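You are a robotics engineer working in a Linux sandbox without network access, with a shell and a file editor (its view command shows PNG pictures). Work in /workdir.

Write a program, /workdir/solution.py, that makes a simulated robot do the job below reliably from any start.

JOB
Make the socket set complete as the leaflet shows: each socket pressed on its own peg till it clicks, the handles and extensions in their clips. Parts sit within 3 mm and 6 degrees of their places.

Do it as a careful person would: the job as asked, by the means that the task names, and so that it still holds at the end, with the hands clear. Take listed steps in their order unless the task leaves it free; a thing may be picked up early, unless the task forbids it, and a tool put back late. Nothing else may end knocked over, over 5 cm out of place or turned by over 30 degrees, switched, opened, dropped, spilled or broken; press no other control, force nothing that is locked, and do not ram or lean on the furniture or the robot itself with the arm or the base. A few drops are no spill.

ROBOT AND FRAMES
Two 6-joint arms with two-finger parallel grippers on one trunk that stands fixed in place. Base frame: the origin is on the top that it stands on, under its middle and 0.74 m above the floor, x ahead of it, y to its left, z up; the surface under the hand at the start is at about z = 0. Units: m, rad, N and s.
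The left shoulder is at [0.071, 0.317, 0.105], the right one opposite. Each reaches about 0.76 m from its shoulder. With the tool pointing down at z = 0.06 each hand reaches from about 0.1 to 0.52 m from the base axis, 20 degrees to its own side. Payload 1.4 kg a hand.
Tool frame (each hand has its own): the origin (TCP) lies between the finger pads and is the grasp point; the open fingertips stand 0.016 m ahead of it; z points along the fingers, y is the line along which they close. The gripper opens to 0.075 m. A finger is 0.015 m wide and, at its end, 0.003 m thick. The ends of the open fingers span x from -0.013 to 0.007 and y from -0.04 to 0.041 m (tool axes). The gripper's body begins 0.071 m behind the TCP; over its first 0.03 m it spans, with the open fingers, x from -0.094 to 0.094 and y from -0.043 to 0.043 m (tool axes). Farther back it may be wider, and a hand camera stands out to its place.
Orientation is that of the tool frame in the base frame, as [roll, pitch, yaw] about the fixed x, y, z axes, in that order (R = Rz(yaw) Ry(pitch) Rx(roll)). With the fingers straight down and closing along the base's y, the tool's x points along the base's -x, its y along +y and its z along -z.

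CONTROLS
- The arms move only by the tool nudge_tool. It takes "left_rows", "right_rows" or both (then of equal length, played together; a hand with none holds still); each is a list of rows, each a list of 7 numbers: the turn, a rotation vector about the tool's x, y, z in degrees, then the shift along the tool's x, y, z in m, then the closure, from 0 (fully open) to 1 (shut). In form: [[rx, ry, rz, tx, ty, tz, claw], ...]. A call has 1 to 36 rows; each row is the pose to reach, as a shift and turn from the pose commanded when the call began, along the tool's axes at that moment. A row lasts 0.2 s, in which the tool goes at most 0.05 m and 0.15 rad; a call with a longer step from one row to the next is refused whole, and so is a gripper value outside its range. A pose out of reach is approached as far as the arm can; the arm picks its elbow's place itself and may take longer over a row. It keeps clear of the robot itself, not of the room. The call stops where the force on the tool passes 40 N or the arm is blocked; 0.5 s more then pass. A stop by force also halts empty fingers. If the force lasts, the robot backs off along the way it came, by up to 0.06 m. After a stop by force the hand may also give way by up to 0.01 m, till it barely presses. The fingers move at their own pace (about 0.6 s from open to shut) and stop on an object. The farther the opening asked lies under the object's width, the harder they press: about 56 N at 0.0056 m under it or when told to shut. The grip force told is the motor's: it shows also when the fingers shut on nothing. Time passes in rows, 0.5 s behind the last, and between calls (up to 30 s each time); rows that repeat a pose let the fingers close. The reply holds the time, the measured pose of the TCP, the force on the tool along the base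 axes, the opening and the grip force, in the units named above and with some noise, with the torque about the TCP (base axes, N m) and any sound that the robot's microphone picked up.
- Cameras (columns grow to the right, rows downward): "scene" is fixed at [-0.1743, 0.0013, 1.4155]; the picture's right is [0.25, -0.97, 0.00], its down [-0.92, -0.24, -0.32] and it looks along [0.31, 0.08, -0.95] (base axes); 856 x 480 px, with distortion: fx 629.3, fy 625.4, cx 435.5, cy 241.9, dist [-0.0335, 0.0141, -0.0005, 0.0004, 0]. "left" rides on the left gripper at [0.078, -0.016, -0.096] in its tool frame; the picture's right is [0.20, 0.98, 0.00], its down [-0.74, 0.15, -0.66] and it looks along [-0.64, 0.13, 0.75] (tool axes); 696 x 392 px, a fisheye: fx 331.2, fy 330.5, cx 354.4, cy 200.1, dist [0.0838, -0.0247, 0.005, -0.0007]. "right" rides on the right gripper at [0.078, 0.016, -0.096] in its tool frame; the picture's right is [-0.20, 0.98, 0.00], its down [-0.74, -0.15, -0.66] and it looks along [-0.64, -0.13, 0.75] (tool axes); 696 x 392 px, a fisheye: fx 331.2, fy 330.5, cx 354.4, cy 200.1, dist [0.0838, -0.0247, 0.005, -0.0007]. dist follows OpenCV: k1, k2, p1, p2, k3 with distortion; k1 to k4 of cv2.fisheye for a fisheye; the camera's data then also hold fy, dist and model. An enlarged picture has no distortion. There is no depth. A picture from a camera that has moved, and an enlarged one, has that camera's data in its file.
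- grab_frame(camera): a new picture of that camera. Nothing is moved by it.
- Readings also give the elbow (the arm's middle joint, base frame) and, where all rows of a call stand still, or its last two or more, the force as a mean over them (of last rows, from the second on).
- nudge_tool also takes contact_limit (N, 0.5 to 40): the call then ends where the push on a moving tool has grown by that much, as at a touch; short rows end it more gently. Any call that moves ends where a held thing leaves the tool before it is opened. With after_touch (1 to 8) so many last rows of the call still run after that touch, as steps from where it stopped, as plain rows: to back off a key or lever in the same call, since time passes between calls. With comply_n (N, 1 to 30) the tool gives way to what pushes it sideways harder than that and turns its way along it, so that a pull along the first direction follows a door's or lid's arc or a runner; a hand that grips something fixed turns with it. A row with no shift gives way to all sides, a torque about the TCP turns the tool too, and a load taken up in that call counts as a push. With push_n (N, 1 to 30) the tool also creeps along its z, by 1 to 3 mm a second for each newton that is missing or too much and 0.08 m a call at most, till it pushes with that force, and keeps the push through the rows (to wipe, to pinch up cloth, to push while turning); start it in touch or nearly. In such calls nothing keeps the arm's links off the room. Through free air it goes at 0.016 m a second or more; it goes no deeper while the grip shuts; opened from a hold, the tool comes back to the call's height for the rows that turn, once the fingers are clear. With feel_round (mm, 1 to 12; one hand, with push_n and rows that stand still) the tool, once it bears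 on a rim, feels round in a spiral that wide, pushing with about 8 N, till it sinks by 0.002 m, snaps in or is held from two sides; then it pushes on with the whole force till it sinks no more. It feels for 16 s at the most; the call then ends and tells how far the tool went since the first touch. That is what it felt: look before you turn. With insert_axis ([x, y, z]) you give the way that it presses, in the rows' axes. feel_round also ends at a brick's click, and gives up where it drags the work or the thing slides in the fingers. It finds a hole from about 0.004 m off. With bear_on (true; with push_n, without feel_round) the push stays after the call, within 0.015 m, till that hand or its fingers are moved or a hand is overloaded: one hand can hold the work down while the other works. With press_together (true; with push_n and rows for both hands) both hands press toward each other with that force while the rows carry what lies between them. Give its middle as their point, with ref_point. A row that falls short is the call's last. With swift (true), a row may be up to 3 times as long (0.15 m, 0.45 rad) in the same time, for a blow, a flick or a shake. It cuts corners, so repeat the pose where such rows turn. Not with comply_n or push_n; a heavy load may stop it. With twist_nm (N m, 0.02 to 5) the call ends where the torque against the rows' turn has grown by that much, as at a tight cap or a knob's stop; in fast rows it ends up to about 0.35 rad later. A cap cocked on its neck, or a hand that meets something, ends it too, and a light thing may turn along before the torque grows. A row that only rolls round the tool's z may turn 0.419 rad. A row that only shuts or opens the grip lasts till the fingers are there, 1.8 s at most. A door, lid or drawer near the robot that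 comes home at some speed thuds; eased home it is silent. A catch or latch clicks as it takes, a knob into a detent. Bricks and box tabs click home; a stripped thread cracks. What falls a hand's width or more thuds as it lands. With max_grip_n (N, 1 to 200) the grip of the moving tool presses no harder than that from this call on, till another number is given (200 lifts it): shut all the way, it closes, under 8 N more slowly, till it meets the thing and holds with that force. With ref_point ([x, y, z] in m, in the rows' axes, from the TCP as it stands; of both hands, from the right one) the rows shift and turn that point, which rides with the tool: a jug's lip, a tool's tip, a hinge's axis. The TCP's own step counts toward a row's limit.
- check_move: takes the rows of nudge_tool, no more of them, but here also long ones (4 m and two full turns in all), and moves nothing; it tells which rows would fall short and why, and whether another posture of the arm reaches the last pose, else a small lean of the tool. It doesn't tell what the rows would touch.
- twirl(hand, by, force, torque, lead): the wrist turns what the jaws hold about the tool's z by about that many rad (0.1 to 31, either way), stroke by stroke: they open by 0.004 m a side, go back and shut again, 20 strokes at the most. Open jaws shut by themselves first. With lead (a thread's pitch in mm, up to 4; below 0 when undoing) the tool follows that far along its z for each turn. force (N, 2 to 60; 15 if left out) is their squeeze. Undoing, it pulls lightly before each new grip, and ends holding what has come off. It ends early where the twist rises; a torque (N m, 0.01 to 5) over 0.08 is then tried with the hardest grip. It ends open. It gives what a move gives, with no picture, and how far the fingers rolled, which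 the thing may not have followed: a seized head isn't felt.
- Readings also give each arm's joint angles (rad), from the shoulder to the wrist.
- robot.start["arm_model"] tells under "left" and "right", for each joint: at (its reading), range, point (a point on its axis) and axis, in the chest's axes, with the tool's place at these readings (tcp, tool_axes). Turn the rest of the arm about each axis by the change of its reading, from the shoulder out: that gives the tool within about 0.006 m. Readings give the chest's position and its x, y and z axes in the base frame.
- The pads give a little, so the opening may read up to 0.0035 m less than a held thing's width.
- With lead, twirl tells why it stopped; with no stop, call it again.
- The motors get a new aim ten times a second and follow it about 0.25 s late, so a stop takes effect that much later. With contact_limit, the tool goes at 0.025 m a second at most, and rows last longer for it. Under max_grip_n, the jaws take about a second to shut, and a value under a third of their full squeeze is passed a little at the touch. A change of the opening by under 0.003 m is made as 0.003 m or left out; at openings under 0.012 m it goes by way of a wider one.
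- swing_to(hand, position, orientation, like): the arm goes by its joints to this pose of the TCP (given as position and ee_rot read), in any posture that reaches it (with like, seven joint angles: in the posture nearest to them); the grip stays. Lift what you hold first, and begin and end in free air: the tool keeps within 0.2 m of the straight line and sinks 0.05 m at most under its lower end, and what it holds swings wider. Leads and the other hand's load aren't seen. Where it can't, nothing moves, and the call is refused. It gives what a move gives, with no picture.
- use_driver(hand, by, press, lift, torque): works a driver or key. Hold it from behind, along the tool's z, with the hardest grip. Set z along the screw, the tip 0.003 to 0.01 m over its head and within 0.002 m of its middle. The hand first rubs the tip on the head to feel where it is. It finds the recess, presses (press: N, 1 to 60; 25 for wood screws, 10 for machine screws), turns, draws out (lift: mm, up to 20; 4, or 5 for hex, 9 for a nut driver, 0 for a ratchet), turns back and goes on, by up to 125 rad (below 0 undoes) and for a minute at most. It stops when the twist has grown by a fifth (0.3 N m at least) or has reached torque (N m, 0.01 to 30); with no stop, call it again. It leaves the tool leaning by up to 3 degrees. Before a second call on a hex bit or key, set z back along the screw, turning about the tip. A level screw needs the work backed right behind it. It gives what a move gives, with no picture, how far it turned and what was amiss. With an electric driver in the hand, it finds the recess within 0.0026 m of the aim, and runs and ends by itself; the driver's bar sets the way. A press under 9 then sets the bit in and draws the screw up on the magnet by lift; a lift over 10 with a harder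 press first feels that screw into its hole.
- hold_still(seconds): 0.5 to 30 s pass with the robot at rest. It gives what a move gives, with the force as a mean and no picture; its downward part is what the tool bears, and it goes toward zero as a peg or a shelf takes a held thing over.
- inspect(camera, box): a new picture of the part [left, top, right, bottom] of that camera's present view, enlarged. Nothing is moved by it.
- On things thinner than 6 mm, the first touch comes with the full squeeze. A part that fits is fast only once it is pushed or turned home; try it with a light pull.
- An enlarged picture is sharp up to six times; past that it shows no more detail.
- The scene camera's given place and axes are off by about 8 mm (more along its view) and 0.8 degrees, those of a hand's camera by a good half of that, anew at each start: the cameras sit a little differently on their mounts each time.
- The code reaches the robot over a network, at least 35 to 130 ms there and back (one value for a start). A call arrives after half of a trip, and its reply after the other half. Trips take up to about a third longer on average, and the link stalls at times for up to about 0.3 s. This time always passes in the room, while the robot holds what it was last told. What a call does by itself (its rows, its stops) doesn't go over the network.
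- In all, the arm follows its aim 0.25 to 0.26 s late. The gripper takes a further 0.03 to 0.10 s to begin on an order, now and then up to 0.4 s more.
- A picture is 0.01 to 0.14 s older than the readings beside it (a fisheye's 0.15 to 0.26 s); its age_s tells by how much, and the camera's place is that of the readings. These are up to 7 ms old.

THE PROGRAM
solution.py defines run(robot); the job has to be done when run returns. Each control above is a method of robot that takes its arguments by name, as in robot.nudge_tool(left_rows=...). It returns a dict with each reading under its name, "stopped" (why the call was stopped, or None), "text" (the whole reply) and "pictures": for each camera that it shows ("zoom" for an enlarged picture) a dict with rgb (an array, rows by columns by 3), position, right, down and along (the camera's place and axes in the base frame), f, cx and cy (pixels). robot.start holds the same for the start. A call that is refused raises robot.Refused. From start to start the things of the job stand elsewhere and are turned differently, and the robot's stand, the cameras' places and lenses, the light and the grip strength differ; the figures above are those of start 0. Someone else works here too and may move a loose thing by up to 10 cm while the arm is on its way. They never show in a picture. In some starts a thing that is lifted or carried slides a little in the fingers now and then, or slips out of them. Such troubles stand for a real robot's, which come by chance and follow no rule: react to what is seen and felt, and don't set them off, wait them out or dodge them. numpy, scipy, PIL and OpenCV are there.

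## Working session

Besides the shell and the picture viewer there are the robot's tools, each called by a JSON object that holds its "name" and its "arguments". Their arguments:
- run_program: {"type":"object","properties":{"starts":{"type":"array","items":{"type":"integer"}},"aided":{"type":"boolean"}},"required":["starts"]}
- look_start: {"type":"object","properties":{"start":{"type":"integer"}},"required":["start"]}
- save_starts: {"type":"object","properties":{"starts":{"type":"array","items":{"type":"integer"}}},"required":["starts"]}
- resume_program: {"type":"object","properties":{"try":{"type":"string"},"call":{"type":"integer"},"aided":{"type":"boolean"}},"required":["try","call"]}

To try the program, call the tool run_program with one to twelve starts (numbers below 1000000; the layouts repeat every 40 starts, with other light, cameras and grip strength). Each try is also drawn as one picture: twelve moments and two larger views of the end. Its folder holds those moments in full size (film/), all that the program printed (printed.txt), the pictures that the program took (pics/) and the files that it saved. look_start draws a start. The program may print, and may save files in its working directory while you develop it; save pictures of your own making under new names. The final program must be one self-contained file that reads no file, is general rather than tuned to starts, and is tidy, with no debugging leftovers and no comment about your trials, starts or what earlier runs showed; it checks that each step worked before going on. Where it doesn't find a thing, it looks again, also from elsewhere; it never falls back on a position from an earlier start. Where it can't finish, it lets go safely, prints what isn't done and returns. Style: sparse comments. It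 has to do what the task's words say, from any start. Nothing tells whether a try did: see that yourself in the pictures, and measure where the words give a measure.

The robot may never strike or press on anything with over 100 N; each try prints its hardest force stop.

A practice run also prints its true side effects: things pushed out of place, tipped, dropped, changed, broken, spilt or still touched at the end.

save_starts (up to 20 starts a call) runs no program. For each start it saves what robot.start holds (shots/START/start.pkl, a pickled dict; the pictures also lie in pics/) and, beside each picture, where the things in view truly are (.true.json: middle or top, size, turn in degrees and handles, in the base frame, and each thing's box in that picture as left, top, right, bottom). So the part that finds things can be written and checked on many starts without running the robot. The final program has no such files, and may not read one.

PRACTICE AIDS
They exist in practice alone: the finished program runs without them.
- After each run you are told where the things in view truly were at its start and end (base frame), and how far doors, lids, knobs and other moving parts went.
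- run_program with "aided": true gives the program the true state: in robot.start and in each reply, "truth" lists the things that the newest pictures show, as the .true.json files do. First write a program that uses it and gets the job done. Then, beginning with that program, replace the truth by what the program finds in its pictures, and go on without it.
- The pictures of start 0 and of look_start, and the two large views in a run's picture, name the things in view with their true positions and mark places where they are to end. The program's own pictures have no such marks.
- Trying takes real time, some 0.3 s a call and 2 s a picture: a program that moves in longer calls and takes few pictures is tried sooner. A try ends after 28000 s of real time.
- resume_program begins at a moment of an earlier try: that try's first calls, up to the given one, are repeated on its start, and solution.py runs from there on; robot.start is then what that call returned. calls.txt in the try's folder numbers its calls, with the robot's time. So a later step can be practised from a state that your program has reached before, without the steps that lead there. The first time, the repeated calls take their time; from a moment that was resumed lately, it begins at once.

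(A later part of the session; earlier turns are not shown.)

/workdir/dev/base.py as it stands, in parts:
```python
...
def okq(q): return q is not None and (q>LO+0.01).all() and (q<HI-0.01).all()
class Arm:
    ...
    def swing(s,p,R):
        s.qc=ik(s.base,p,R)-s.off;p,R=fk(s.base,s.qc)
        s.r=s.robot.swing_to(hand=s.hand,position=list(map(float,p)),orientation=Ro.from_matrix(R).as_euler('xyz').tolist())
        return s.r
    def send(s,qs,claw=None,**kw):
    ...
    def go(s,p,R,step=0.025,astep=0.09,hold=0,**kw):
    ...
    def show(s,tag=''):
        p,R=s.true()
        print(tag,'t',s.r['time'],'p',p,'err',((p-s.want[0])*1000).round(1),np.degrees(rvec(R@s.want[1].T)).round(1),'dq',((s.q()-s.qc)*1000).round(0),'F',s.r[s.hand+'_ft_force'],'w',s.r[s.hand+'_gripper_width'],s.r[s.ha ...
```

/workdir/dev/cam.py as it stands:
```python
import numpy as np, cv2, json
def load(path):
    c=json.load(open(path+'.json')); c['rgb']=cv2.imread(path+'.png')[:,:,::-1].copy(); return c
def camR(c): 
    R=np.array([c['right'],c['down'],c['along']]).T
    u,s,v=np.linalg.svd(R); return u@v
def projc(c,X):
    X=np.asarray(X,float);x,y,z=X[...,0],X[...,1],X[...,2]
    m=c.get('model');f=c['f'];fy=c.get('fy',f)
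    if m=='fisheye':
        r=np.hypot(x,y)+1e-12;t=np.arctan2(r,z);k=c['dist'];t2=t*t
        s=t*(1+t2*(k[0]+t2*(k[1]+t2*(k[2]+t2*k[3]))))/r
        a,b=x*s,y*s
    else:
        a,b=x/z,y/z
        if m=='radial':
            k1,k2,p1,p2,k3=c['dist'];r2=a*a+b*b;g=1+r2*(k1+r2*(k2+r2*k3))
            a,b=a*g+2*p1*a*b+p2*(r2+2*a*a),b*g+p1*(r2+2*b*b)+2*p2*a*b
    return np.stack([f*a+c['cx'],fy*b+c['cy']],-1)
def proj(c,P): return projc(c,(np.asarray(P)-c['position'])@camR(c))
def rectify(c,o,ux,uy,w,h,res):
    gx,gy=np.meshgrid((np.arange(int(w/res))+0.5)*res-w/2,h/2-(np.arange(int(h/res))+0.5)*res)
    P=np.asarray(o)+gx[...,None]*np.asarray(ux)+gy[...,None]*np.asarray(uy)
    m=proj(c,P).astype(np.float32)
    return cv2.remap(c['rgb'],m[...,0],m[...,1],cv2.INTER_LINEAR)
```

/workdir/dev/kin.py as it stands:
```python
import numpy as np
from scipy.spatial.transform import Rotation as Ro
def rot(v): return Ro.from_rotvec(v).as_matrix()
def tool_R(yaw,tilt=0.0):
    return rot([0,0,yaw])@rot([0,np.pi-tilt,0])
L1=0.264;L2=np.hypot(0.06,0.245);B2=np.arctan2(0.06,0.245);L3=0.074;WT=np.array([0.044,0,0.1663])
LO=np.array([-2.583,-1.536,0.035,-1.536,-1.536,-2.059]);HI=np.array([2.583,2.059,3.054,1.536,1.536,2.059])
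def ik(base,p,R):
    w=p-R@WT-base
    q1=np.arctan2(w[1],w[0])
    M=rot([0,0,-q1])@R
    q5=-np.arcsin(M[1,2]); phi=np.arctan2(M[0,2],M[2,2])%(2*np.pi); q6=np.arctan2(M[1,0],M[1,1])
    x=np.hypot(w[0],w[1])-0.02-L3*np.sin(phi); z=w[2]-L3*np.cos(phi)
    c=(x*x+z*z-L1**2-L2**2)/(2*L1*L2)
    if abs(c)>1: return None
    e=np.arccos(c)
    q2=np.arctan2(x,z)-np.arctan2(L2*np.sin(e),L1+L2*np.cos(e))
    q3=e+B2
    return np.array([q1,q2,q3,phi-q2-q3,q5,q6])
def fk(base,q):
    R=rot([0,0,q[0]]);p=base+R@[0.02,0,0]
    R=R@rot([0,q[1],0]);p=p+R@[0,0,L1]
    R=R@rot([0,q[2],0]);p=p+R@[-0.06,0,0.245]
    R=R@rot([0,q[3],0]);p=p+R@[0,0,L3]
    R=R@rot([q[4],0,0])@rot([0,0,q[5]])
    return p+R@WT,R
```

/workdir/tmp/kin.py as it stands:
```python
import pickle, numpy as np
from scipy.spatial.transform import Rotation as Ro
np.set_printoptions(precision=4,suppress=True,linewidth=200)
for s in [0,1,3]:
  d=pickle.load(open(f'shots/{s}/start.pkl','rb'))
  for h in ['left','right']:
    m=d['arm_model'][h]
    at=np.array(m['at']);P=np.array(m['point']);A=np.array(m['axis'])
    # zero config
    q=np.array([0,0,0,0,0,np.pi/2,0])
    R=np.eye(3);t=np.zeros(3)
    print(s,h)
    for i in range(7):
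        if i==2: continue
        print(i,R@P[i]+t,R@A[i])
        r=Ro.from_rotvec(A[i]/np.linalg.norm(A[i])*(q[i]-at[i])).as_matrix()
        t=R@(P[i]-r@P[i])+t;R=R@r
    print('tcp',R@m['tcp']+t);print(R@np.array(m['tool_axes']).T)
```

{"name": "run_program", "arguments": {"starts": [11], "aided": true}}

```text
start 11: the program ran to its end; ended at 79 s after 69 calls; force stops 0; side effects: none; picture: runs/007_start11/film.png
truly, at the start (base frame, m): socket holder middle [0.286, -0.222, 0.018], turned -90.0 degrees; ratchet handle middle [0.402, 0.241, 0.017], turned -13.0 degrees; short extension middle [0.363, -0.553, 0.01], turned -100.0 degrees; long extension middle [0.319, -0.677, 0.009], turned -2.0 degrees; spinner handle middle [0.497, 0.035, 0.013], turned -58.0 degrees; red-banded socket middle [0.102, -0.048, 0.021], turned -121.0 degrees; orange-banded socket middle [0.112, -0.496, 0.021], turned 19.0 degrees; yellow-banded socket middle [0.178, 0.009, 0.021], turned 34.0 degrees; green-banded socket middle [0.291, -0.536, 0.021], turned 71.0 degrees; teal-banded socket middle [0.359, 0.15, 0.019], turned -123.0 degrees; blue-banded socket middle [0.213, -0.467, 0.019], turned -88.0 degrees; purple-banded socket middle [0.175, 0.172, 0.019], turned 4.0 degrees; pink-banded socket middle [0.362, -0.457, 0.019], turned 121.0 degrees; brown-banded socket middle [0.193, 0.088, 0.019], turned -26.0 degrees; white-banded socket middle [0.232, -0.544, 0.019], turned -53.0 degrees; black-banded socket middle [0.25, 0.152, 0.019], turned 126.0 degrees
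truly, at the end (base frame, m): socket holder middle [0.286, -0.222, 0.018], turned -90.0 degrees; ratchet handle middle [0.402, 0.241, 0.017], turned -13.0 degrees; short extension middle [0.363, -0.553, 0.01], turned -100.0 degrees; long extension middle [0.319, -0.677, 0.009], turned -2.0 degrees; spinner handle middle [0.497, 0.035, 0.013], turned -58.0 degrees; red-banded socket middle [0.102, -0.048, 0.021], turned -121.0 degrees; orange-banded socket middle [0.454, -0.138, 0.021], turned 93.0 degrees; yellow-banded socket middle [0.178, 0.009, 0.021], turned 34.0 degrees; green-banded socket middle [0.291, -0.536, 0.021], turned 71.0 degrees; teal-banded socket middle [0.359, 0.15, 0.019], turned -123.0 degrees; blue-banded socket middle [0.434, -0.317, 0.019], turned -164.0 degrees; purple-banded socket middle [0.175, 0.172, 0.019], turned 4.0 degrees; pink-banded socket middle [0.362, -0.457, 0.019], turned 121.0 degrees; brown-banded socket middle [0.193, 0.088, 0.019], turned -26.0 degrees; white-banded socket middle [0.232, -0.544, 0.019], turned -53.0 degrees; black-banded socket middle [0.25, 0.152, 0.019], turned 126.0 degrees
 11.  17.] F [-6.9, -3.9, -6.8] w 0.0409 58.8 stop None
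low t 54.5 p [ 0.3625 -0.1274  0.0651] err [-1.5 -2.1 -2.9] [-0.5  0.9  0.2] dq [ -2.  -2. -13.  19.  -1.  -5.] F [0.3, 0.5, 1.3] w 0.0409 59.3 stop None
low t 55.2 p [ 0.3614 -0.1261  0.0615] err [-2.6 -0.8 -4.5] [-0.4  0.7  0. ] dq [ -6.  22.  -3.   9.  -4. -16.] F [5.7, 2.7, -1.0] w 0.0409 59.0 stop None
   TRUTH [{'name': 'orange-banded socket', 'centre': [0.368, -0.129, 0.053], 'size': [0.042, 0.042, 0.042], 'yaw': 110.0, 'tilt': 2, 'foot_top_z': [0.032, 0.075]}]
   TEXT ['the right tool went since the first touch: [0.0004, 0.0013, 0.0001]']
feel t 73.6 p [ 0.3625 -0.1254  0.0519] err [ -1.5  -0.1 -14.1] [-1.6  0.2 -0.5] dq [  4.  36.  16. -22.  21.   1.] F [-8.5, -4.9, 8.9] w 0.0409 58.8 stop None
time: 73.6
left_position: [0.3974, 0.2947, 0.1172]
left_ee_rot: [-3.131, -0.005, -3.137]
left_ft_force: [-0.7, 0.2, 0.3]
left_mean force: [0.0, -0.06, 0.02]
left_ft_torque: [0.0, 0.03, 0.01]
left_gripper_width: 0.075
left_grasp_force: 0.0
left_joint angles: [0.009, 0.433, 0.0, 1.328, 1.386, 1.56, 0.014]
left_elbow: [0.1909, 0.2991, 0.3451]
right_position: [0.3661, -0.1265, 0.055]
right_ee_rot: [3.133, 0.124, -2.866]
right_ft_force: [-8.5, -4.9, 8.9]
right_mean force: [-0.39, -1.11, 7.54]
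right_ft_torque: [-0.04, 0.03, -0.06]
right_gripper_width: 0.0409
right_grasp_force: 58.8
right_joint angles: [0.497, 0.38, 0.0, 1.637, 1.002, 1.588, 0.22]
right_elbow: [0.1639, -0.244, 0.3501]
right joints allow a turn about the tool's z of: [1.92, -2.269]
the right tool went since the first touch: [0.0004, 0.0013, 0.0001]
chest position: [-0.0, 0.0001, 0.105]
chest axes: [[1.0, 0.0, 0.0001], [0.0, 1.0, 0.0], [-0.0001, 0.0, 1.0]]
   TRUTH [{'name': 'orange-banded socket', 'centre': [0.368, -0.128, 0.045], 'size': [0.042, 0.042, 0.042], 'yaw': 110.0, 'tilt': 3, 'foot_top_z': [0.023, 0.068]}]
open t 75.4 p [ 0.3746 -0.117   0.0355] err [ 10.6   8.3 -30.5] [-0.4 -0.9 -0.3] dq [  4.  83.  17. -94.  12.  -2.] F [-2.4, -0.6, 0.8] w 0.0598 0.1 stop None
   TRUTH [{'name': 'orange-banded socket', 'centre': [0.454, -0.138, 0.021], 'size': [0.042, 0.042, 0.042], 'yaw': 93.0, 'tilt': 180, 'foot_top_z': [0.0, 0.042]}]
up t 77.0 p [ 0.3676 -0.1233  0.1041] err [ 3.6  2.  -5.9] [ 0.8 -0.4  0. ] dq [ -0.  20.  39. -46.  -1.   6.] F [-1.0, 0.8, -3.6] w 0.0598 0.1 stop None
   TRUTH [{'name': 'orange-banded socket', 'centre': [0.454, -0.138, 0.021], 'size': [0.042, 0.042, 0.042], 'yaw': 93.0, 'tilt': 180, 'foot_top_z': [0.0, 0.042]}]
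```

```bash
cd /workdir; grep -v -E '^(left|chest|right|time)' runs/007_start11/printed.txt | cut -c1-200 | head -24; cat > tmp/mont.py <<'E'
import sys,pickle,numpy as np,cv2
pics=pickle.load(open(sys.argv[1],'rb'))[0]
idx=eval(sys.argv[2]);cols=int(sys.argv[3]) if len(sys.argv)>3 else 3
ims=[]
for i in idx:
    tag,r,g=pics[i]
    im=list(g['pictures'].values())[0]['rgb'][:,:,::-1].copy()
    cv2.putText(im,f'{i} {tag}',(5,20),0,0.7,(0,255,255),2);ims.append(im)
while len(ims)%cols: ims.append(ims[0]*0)
cv2.imwrite('tmp/a.png',np.vstack([np.hstack(ims[i:i+cols]) for i in range(0,len(ims),cols)]))
E
python3 tmp/mont.py runs/007_start11/log.pkl "[5,7,9,13,15,33]"
```

```text
above t 3.1 p [ 0.2115 -0.467   0.099 ] err [-1.5  0.  -1. ] [0.3 0.4 0.4] dq [  5. -11. -13.  15.  11.   7.] F [1.0, 1.0, 3.6] w 0.075 0.1 stop None
near t 4.8 p [ 0.2099 -0.4646  0.0579] err [-3.1  2.4 -2.1] [ 0.6  0.6 -0.2] dq [ -3. -14.  -5.  17.   1.  -5.] F [0.4, -0.8, 2.6] w 0.075 0.2 stop None
down t 6.3 p [ 0.2114 -0.4658  0.0543] err [-1.6  1.2 22.3] [ 0.  -0.6  0.2] dq [ -8. -60. -67. 102.  -9.  -8.] F [-4.5, -0.1, 24.5] w 0.0746 0.0 stop None
grip t 8.2 p [ 0.2074 -0.4607  0.0293] err [-5.6  6.3 -2.7] [2.1 1.3 0.3] dq [ -6.  -4. -10.  38.  -9.  -9.] F [0.6, -0.9, 4.7] w 0.026 59.1 stop None
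up t 10.0 p [ 0.2139 -0.4675  0.109 ] err [ 0.9 -0.5 -1. ] [-0.1 -0.4 -0.5] dq [ -3.  14.  26. -20.  -7.   2.] F [-0.7, 0.5, -4.8] w 0.026 59.2 stop None
over t 12.7 p [ 0.365  -0.3052  0.109 ] err [ 1.   0.5 -1. ] [0.1 0.2 0.1] dq [ -7.  -9.  18. -11.   6.  17.] F [-6.0, -0.3, -5.2] w 0.026 59.1 stop None
low t 14.6 p [ 0.3635 -0.3055  0.0679] err [-0.5  0.2 -0.1] [0.1 0.5 0.1] dq [  0.  -6. -20.  20.  -2.  -2.] F [0.6, 0.2, 2.5] w 0.026 59.0 stop None
low t 15.3 p [ 0.3631 -0.3054  0.0647] err [-0.9  0.3 -1.3] [-0.   0.4 -0.3] dq [  1.  21. -13.  14.  -6.  -6.] F [5.0, -0.7, 1.1] w 0.026 59.1 stop None
   TRUTH [{'name': 'blue-banded socket', 'centre': [0.373, -0.308, 0.056], 'size': [0.027, 0.027, 0.038], 'yaw': -45.0, 'tilt': 3, 'foot_top_z': [0.036, 0.076]}]
   TEXT ['the right tool went since the first touch: [0.0007, 0.001, -0.0002]']
feel t 33.9 p [ 0.3636 -0.3033  0.0508] err [ -0.4   2.4 -15.2] [-1.7  0.1 -0.6] dq [ 23.  30.  32. -47.  27.  16.] F [-8.1, -1.1, 9.7] w 0.026 59.1 stop None
the right tool went since the first touch: [0.0007, 0.001, -0.0002]
   TRUTH [{'name': 'blue-banded socket', 'centre': [0.374, -0.307, 0.044], 'size': [0.027, 0.027, 0.038], 'yaw': -46.0, 'tilt': 3, 'foot_top_z': [0.024, 0.063]}]
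open t 35.7 p [ 0.3761 -0.3006  0.0378] err [ 12.1   5.1 -28.2] [-0.8 -1.  -0.6] dq [  23.   72.   34. -111.   11.   18.] F [-0.4, -0.8, 1.9] w 0.0378 0.1 stop None
   TRUTH [{'name': 'blue-banded socket', 'centre': [0.434, -0.317, 0.019], 'size': [0.027, 0.027, 0.038], 'yaw': -164.0, 'tilt': 180, 'foot_top_z': [0.0, 0.038]}]
up t 37.1 p [ 0.3685 -0.3037  0.1048] err [ 4.5  2.  -5.2] [ 0.4 -0.5  0.1] dq [ 11.  27.  29. -38.   5.  19.] F [-0.6, 1.2, -3.3] w 0.0378 0.1 stop None
   TRUTH [{'name': 'blue-banded socket', 'centre': [0.434, -0.317, 0.019], 'size': [0.027, 0.027, 0.038], 'yaw': -164.0, 'tilt': 180, 'foot_top_z': [0.0, 0.038]}]
above t 41.4 p [ 0.1106 -0.4969  0.0997] err [-1.4 -0.9 -0.3] [0.2 0.4 0.4] dq [ 6. -9. 17. 13.  4.  5.] F [0.6, 4.8, -3.3] w 0.0748 0.0 stop None
near t 43.1 p [ 0.1108 -0.4957  0.0586] err [-1.2  0.3 -1.4] [ 0.4  0.3 -0.3] dq [ -4.  -9. -13.  12.   5.  -5.] F [0.5, 0.6, 2.5] w 0.0748 0.0 stop None
down t 44.6 p [ 0.111  -0.4954  0.0313] err [-1.   0.6 -0.7] [ 0.7  0.3 -0.1] dq [ -3.  -5. -18.  18.   4.   0.] F [-0.9, 0.5, 2.5] w 0.0748 0.1 stop None
grip t 46.5 p [ 0.1118 -0.4961  0.0304] err [-0.2 -0.1 -1.6] [ 0.4  0.2 -0. ] dq [ -2.  -6. -15.  10.   3.   2.] F [-0.9, -1.8, 5.0] w 0.0409 58.8 stop None
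up t 48.3 p [ 0.1127 -0.498   0.1069] err [ 0.7 -2.  -3.1] [ 0.3  0.1 -0.2] dq [  1.  26.  23. -21.   2.   4.] F [1.7, 1.0, -7.1] w 0.0409 59.4 stop None
over t 52.8 p [ 0.3633 -0.125   0.1056] err [-0.7  0.3 -4.4] [-0.1  0.4  0.1] dq [ -7. -11.  32. -21.  11.  17.] F [-6.9, -3.9, -6.8] w 0.0409 58.8 stop None
low t 54.5 p [ 0.3625 -0.1274  0.0651] err [-1.5 -2.1 -2.9] [-0.5  0.9  0.2] dq [ -2.  -2. -13.  19.  -1.  -5.] F [0.3, 0.5, 1.3] w 0.0409 59.3 stop None
```

View /workdir/tmp/a.png

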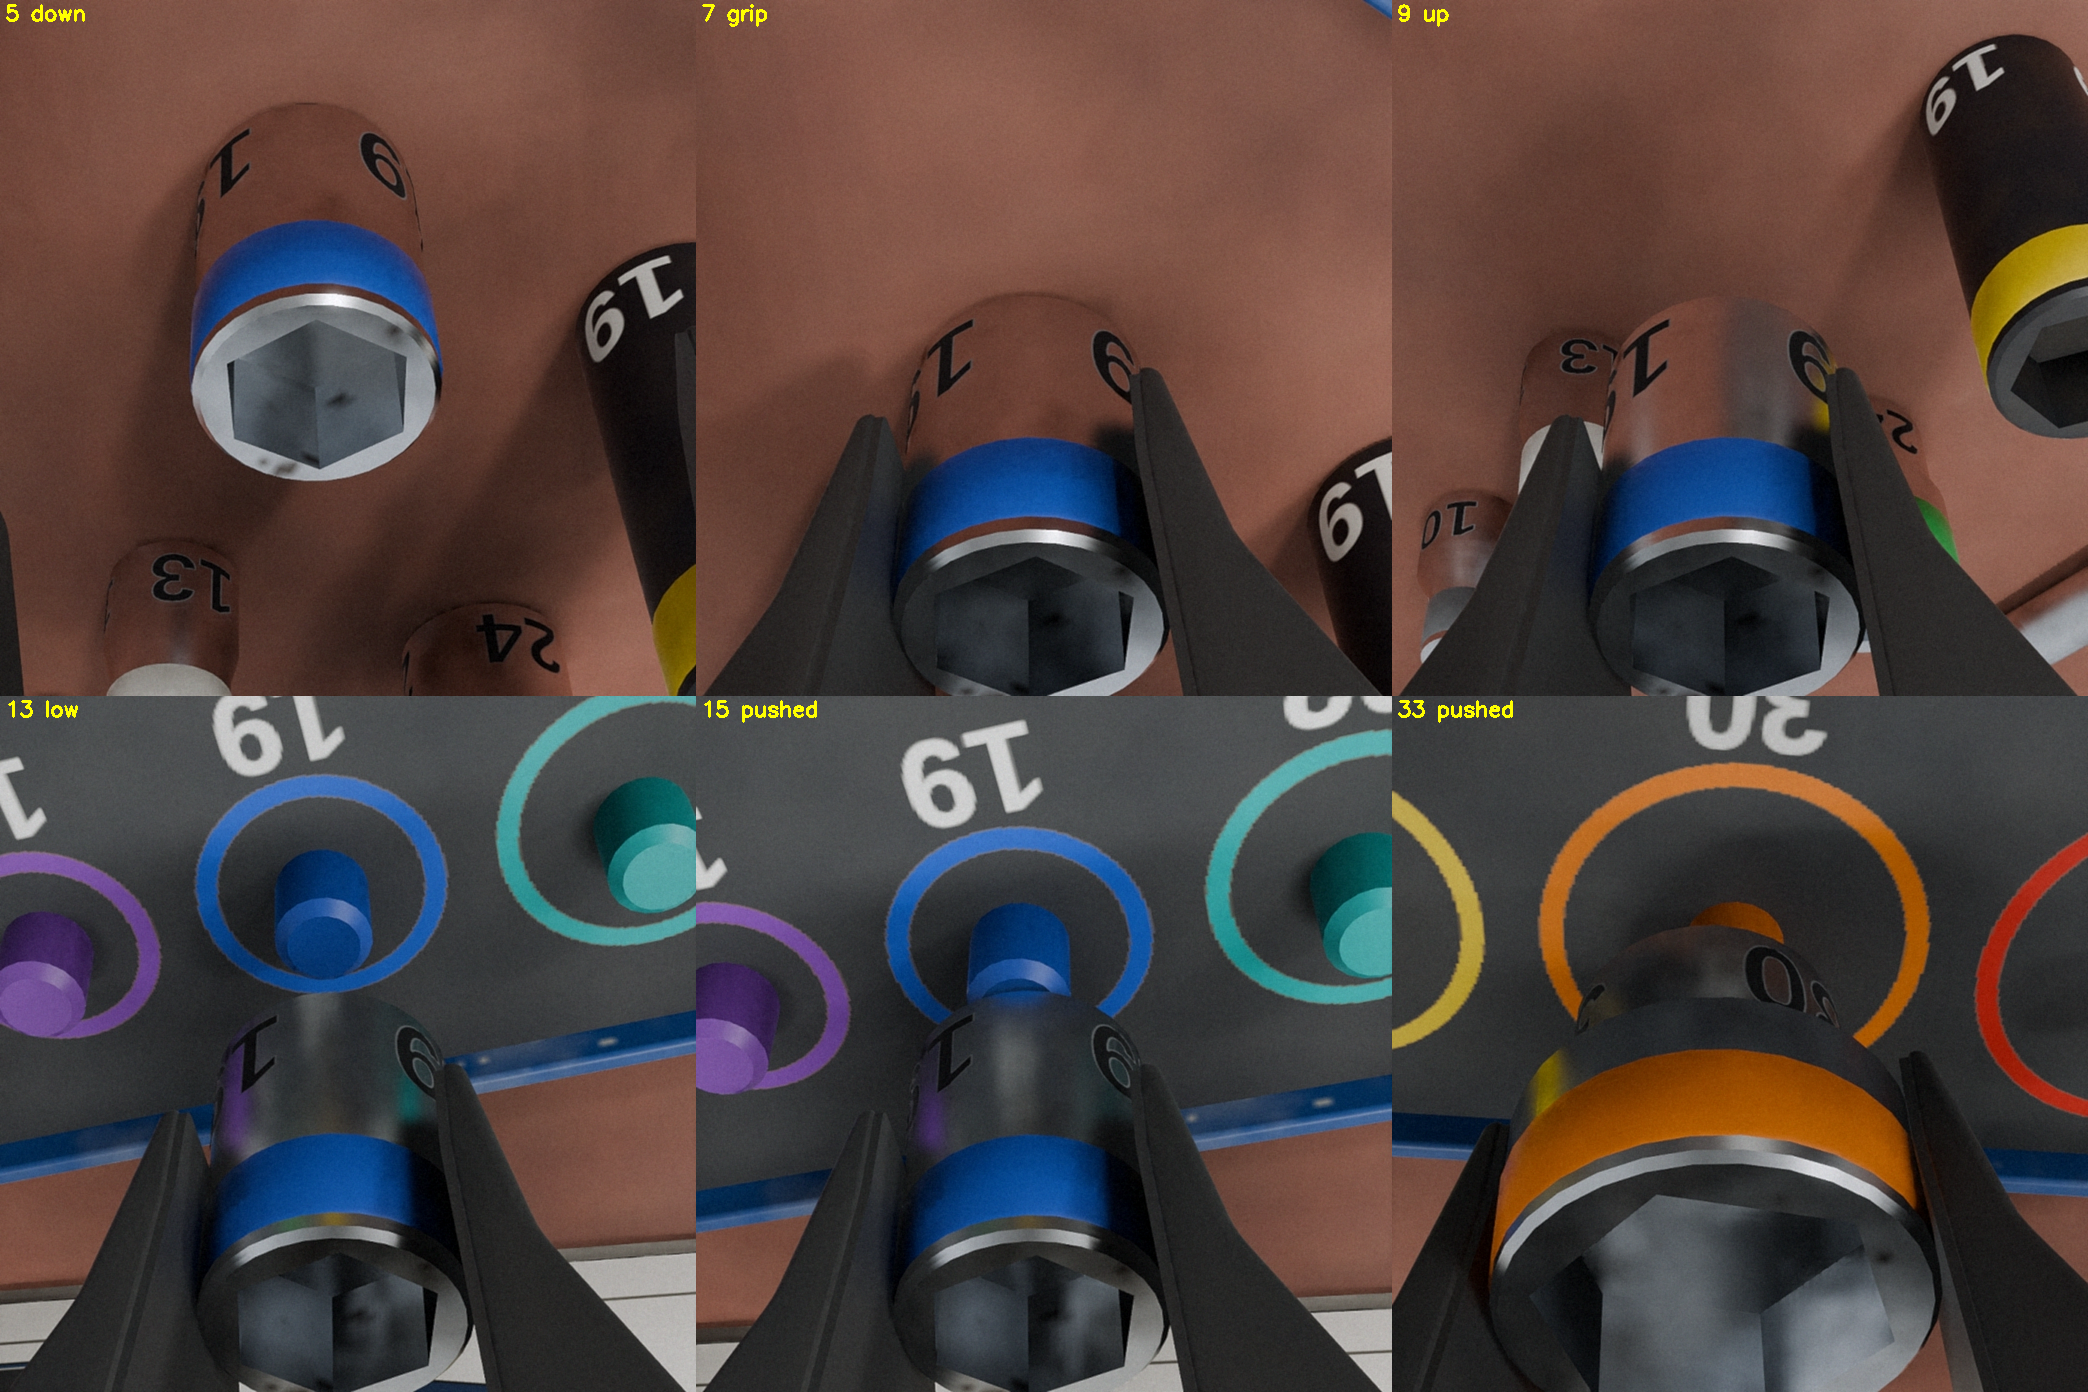

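```bash
cd /workdir; cat > tmp/room.py <<'E'
import sys,pickle;sys.path.insert(0,'dev')
from cam import *
ims=[]
for s,z in [(9,0),(9,-0.74),(8,0),(8,-0.74),(23,0),(23,-0.74)]:
    c=pickle.load(open(f'shots/{s}/start.pkl','rb'))['pictures']['scene']
    im=rectify(c,[0.4,0,z],[0,-1,0],[1,0,0],2.4,1.4,0.003)[:,:,::-1].copy()
    for y in np.arange(-1.2,1.21,0.2):
        x=int((1.2-y)/0.003);cv2.line(im,(x,0),(x,500),(0,255,0),1);cv2.putText(im,f'{y:.1f}',(x+2,12),0,0.4,(0,0,255))
    for x in np.arange(-0.2,1.1,0.2):
        y=int((1.1-x)/0.003);cv2.line(im,(0,y),(800,y),(0,255,0),1);cv2.putText(im,f'{x:.1f}',(2,y-2),0,0.4,(0,0,255))
    ims.append(im)
cv2.imwrite('tmp/a.png',np.vstack([np.hstack(ims[i:i+2]) for i in range(0,6,2)]))
E
python3 tmp/room.py
```

```text
(no output)
```

View /workdir/tmp/a.png

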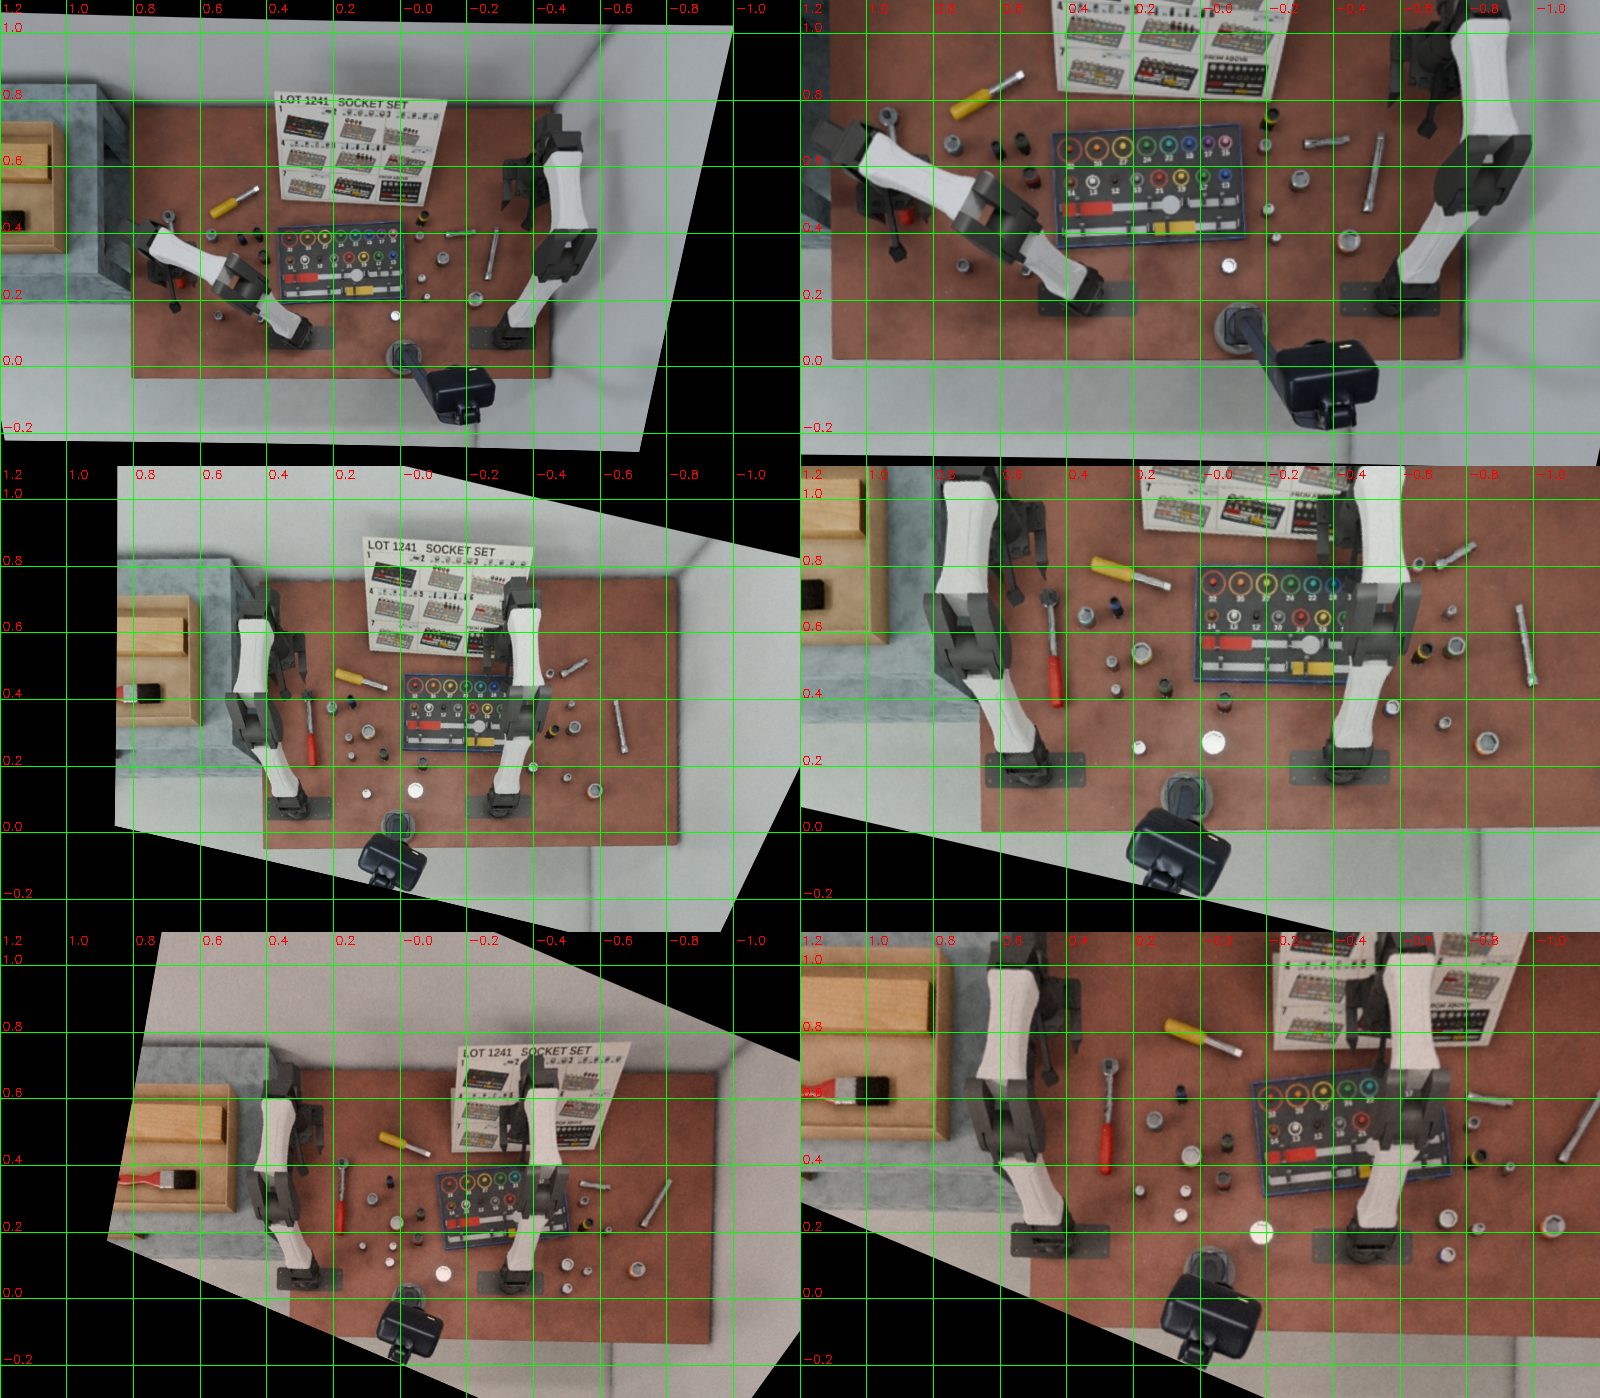

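```bash
cd /workdir; cat > dev/exp4.py <<'E'
def run(robot):
    a=Arm(robot,'left');pics=[]
    sc=robot.start['pictures']['scene']
    p=np.array([0.30,0.42,0.15]);v=p+[0,0,0.05]-sc['position'];v/=np.linalg.norm(v)
    z=np.array([0,0,-1.]);z-=v*(z@v);z/=np.linalg.norm(z)
    for tag,R in [('side',np.c_[np.cross(-v,z),-v,z]),('front',np.c_[-v,np.cross(z,-v),z]),('side2',np.c_[np.cross(v,z),v,z])]:
        q=ik(a.base,p,R);print(tag,q)
        if not okq(q):
            pp=p-[0.03,0.02,0.05];q=ik(a.base,pp,R);print(q)
            if not okq(q): continue
        else: pp=p
        a.go(pp,R,hold=2);a.show(tag)
        for claw in (0.0,0.6):
            a.send([a.qc]*3,claw=claw)
            for off,h in (([0,0,-0.06],75),([-0.005,0,-0.02],35)):
                x=proj(sc,pp+R@off)
                pics.append((tag,a.r,robot.inspect(camera='scene',box=[int(x[0]-h*1.6),int(x[1]-h),int(x[0]+h*1.6),int(x[1]+h)])))
    pickle.dump((pics,a.log),open('log.pkl','wb'))
E
cat dev/kin.py dev/cam.py dev/base.py dev/exp4.py > solution.py
```

```text
(no output)
```

{"name": "run_program", "arguments": {"starts": [12]}}

```text
start 12: the program ran to its end; ended at 16 s after 14 calls; force stops 0; side effects: none; picture: runs/008_start12/film.png
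truly, at the start (base frame, m): socket holder middle [0.288, 0.084, 0.018], turned -87.0 degrees; ratchet handle middle [0.264, 0.569, 0.017], turned 1.0 degrees; short extension middle [0.348, -0.236, 0.01], turned -82.0 degrees; long extension middle [0.319, -0.367, 0.009], turned -16.0 degrees; spinner handle middle [0.401, 0.398, 0.013], turned -90.0 degrees; red-banded socket middle [0.153, 0.314, 0.021], turned -91.0 degrees; orange-banded socket middle [0.175, -0.294, 0.021], turned -22.0 degrees; yellow-banded socket middle [0.276, 0.388, 0.021], turned 103.0 degrees; green-banded socket middle [0.287, -0.234, 0.021], turned 74.0 degrees; teal-banded socket middle [0.335, 0.473, 0.019], turned -135.0 degrees; blue-banded socket middle [0.083, -0.076, 0.019], turned -67.0 degrees; purple-banded socket middle [0.152, 0.418, 0.019], turned 9.0 degrees; pink-banded socket middle [0.39, -0.149, 0.019], turned 156.0 degrees; brown-banded socket middle [0.218, 0.399, 0.019], turned -54.0 degrees; white-banded socket middle [0.133, -0.156, 0.019], turned -71.0 degrees; black-banded socket middle [0.219, 0.472, 0.019], turned 74.0 degrees
truly, at the end (base frame, m): socket holder middle [0.288, 0.084, 0.018], turned -87.0 degrees; ratchet handle middle [0.264, 0.569, 0.017], turned 1.0 degrees; short extension middle [0.348, -0.236, 0.01], turned -82.0 degrees; long extension middle [0.319, -0.367, 0.009], turned -16.0 degrees; spinner handle middle [0.401, 0.398, 0.013], turned -90.0 degrees; red-banded socket middle [0.153, 0.314, 0.021], turned -91.0 degrees; orange-banded socket middle [0.175, -0.294, 0.021], turned -22.0 degrees; yellow-banded socket middle [0.276, 0.388, 0.021], turned 103.0 degrees; green-banded socket middle [0.287, -0.234, 0.021], turned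 74.0 degrees; teal-banded socket middle [0.335, 0.473, 0.019], turned -135.0 degrees; blue-banded socket middle [0.083, -0.076, 0.019], turned -67.0 degrees; purple-banded socket middle [0.152, 0.418, 0.019], turned 9.0 degrees; pink-banded socket middle [0.39, -0.149, 0.019], turned 156.0 degrees; brown-banded socket middle [0.218, 0.399, 0.019], turned -54.0 degrees; white-banded socket middle [0.133, -0.156, 0.019], turned -71.0 degrees; black-banded socket middle [0.219, 0.472, 0.019], turned 74.0 degrees
side [ 0.3794  0.2522  1.4703  1.5484 -0.2556 -0.475 ]
[ 0.3539  0.1234  1.8232  1.3308 -0.2522 -0.5012]
side t 3.2 p [0.27   0.3986 0.0999] err [ 0.  -1.4 -0.1] [-0.4  0.3  0.4] dq [ -8.  22. -17.  10.  18.  11.] F [5.8, 1.6, 1.0] w 0.0749 0.0 stop None
front [ 0.1947  0.2013  1.5844  1.5303 -0.2275  0.9077]
[ 0.1452  0.0954  1.9067  1.325  -0.2187  0.8577]
front t 11.3 p [0.2681 0.4005 0.0999] err [-1.9  0.5 -0.1] [-0.1  0.6 -0.6] dq [ 8. 16. -9.  4. -6. -6.] F [5.8, 1.7, 1.4] w 0.0305 0.0 stop None
side2 [ 0.2241 -0.0297  1.7865  1.5523 -0.2325  2.5082]
[ 0.1653 -0.1454  2.0911  1.377  -0.2223  2.4488]
```

```bash
cd /workdir; cat > tmp/grip.py <<'E'
import sys,pickle;sys.path.insert(0,'dev')
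from cam import *
from kin import *
pics=pickle.load(open('runs/008_start12/log.pkl','rb'))[0]
ims=[]
for i in [0,4,6,1,5,7]:
    tag,r,g=pics[i];c=g['pictures']['zoom']
    p=np.array(r['left_position']);R=Ro.from_euler('xyz',r['left_ee_rot']).as_matrix()
    ax=R[:,0] if tag=='side' else R[:,1]
    big=i%2==0
    W=0.28 if big else 0.14;res=W/650;zc=-0.06 if big else -0.02
    im=rectify(c,p+R[:,2]*zc,ax,-R[:,2],W,W,res)[:,:,::-1].copy()
    im=(255*(im/255.)**0.6).astype(np.uint8)
    st=0.02 if big else 0.01
    for v in np.arange(-W/2,W/2,st):
        x=int((v+W/2)/res);cv2.line(im,(x,0),(x,650),(0,200,0),1);cv2.putText(im,f'{v*1000:.0f}',(x+1,10),0,0.35,(0,0,255))
        cv2.line(im,(0,x),(650,x),(0,200,0),1);cv2.putText(im,f'{(v+zc)*1000:.0f}',(1,x-1),0,0.35,(0,0,255))
    ims.append(cv2.resize(im,(650,650)))
cv2.imwrite('tmp/a.png',np.vstack([np.hstack(ims[i:i+3]) for i in range(0,6,3)]))
E
python3 tmp/grip.py
```

```text
(no output)
```

View /workdir/tmp/a.png

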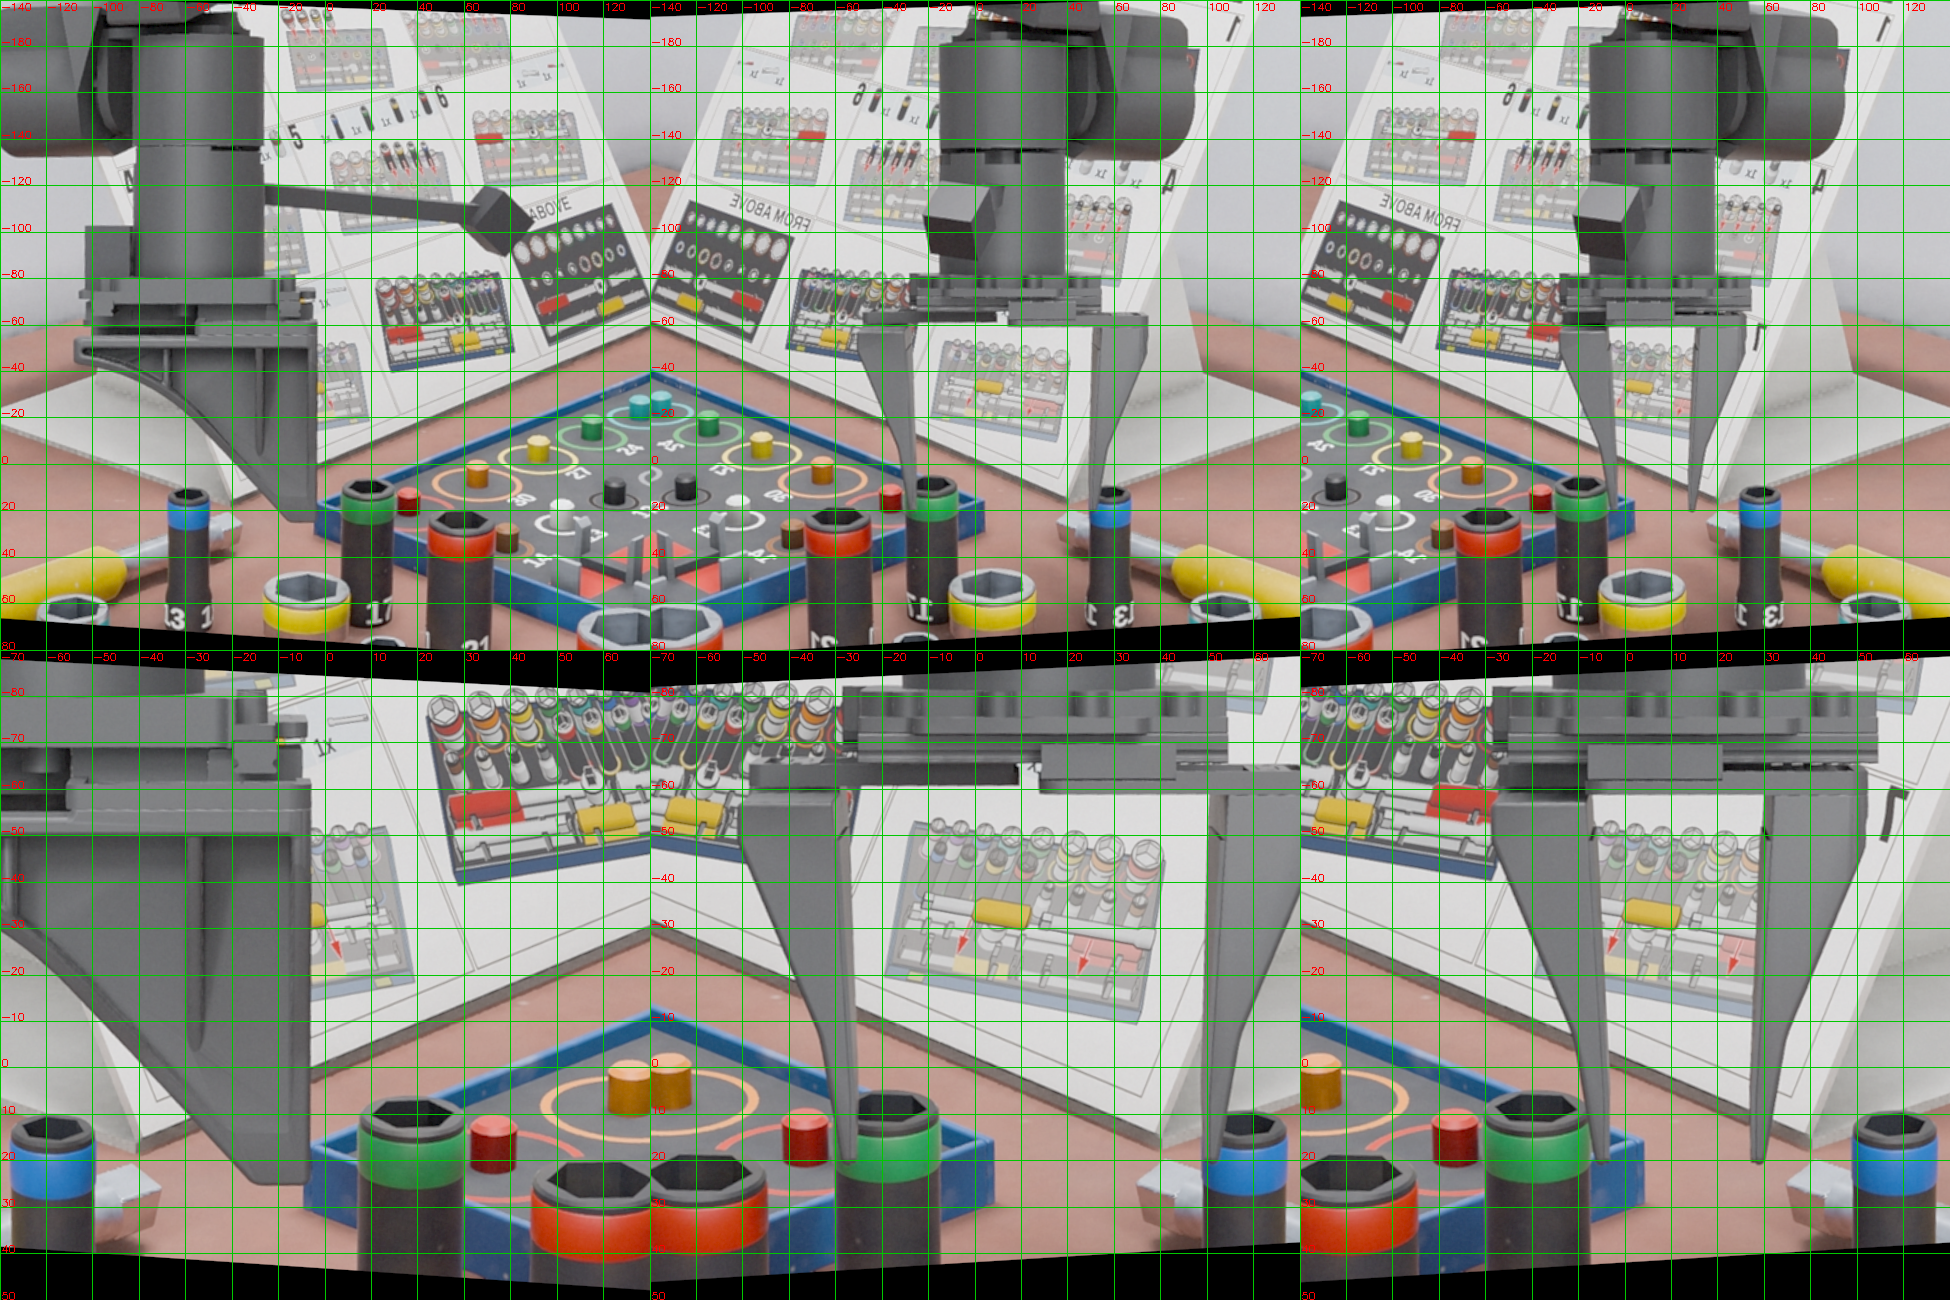

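```bash
cd /workdir; cat > dev/exp5.py <<'E'
def run(robot):
    arms={h:Arm(robot,h) for h in('left','right')};pics=[];th={}
    def note(r):
        for t in r.get('truth',[]): th[t['name']]=t
    note(robot.start);hy=th['socket holder']['centre'][1];hx=th['socket holder']['centre'][0]
    def pol(a,r,ang,z,tilt=0): return a.base*[1,1,0]+[r*np.cos(ang),r*np.sin(ang),z],tool_R(ang,tilt)
    def jgo(a,p,R,claw=None):
        q=ik(a.base,p,R);assert okq(q),(p,q)
        q0=a.q();n=int(np.ceil(max(abs(q-q0).max()/0.08,2)))
        qs=[q0+(q-q0)*k/n for k in range(1,n+1)];qs=[x-a.bias+a.dead*np.clip((q-q0)/0.004,-1,1) for x in qs]
        qs=[np.clip(x,LO+.002,HI-.002) for x in qs]+[np.clip(qs[-1],LO+.002,HI-.002)]
        for i in range(0,len(qs),36): a.send(qs[i:i+36],claw=claw)
    for a in arms.values():
        a.swing(*pol(a,0.2,a.q()[0],0.15,0.03))
    for h,a in arms.items():
        sg=1 if h=='left' else -1
        angs=[np.radians(d*sg) for d in(-70,-42,-14,14,42,70,98)]
        for r,z,tilt,seq in((0.16,0.15,0.0,angs),(0.29,0.16,0.05,angs[::-1])):
            for ang in seq:
                p,R=pol(a,r,ang,z,tilt);look=pol(a,r+0.1,ang,0)[0]
                if abs(look[1]-hy)>0.56 or (r>0.2 and (abs(ang)>1.3 or ang*sg<-1)): continue
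                if h=='right' and hy>0.12 and ang>1.0 and r<0.2: p,R=pol(a,0.19,ang,z,tilt)
                jgo(a,p,R,claw=0.9)
                g=robot.grab_frame(camera=h);note(g);pics.append(('survey',h,a.r,a.qc,g))
        jgo(a,*pol(a,0.2,0,0.15,0.03))
    for h,a in arms.items():
        for n,t in sorted(th.items(),key=lambda kv:kv[1]['centre'][1]):
            c=np.array(t['centre'])
            if n=='socket holder' or (c[1]>0)!=(h=='left'): continue
            d=c[:2]-a.base[:2];ang=np.arctan2(d[1],d[0]);r=np.hypot(*d)
            if r<0.12: continue
            p,R=pol(a,min(r,0.47)-0.02,ang,0.105,0.1 if r<0.42 else 0.25)
            if np.hypot(*p[:2])<0.12: continue
            jgo(a,p,R,claw=0.3)
            g=robot.grab_frame(camera=h);note(g);pics.append((n,h,a.r,a.qc,g))
            if 'socket' in n:
                x=proj(g['pictures'][h],c);x=np.clip(x,[70,70],[620,320])
                g=robot.inspect(camera=h,box=[int(x[0]-70),int(x[1]-70),int(x[0]+70),int(x[1]+70)]);pics.append((n,h,a.r,a.qc,g))
        jgo(a,*pol(a,0.2,0,0.15,0.03))
    pickle.dump((pics,th,robot.start),open('log.pkl','wb'))
    print(len(th),len(pics))
E
cat dev/kin.py dev/cam.py dev/base.py dev/exp5.py > solution.py; df -h /workdir
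```

```text
Filesystem      Size  Used Avail Use% Mounted on
/dev/vda        252G  1.8G   80G   3% /
```

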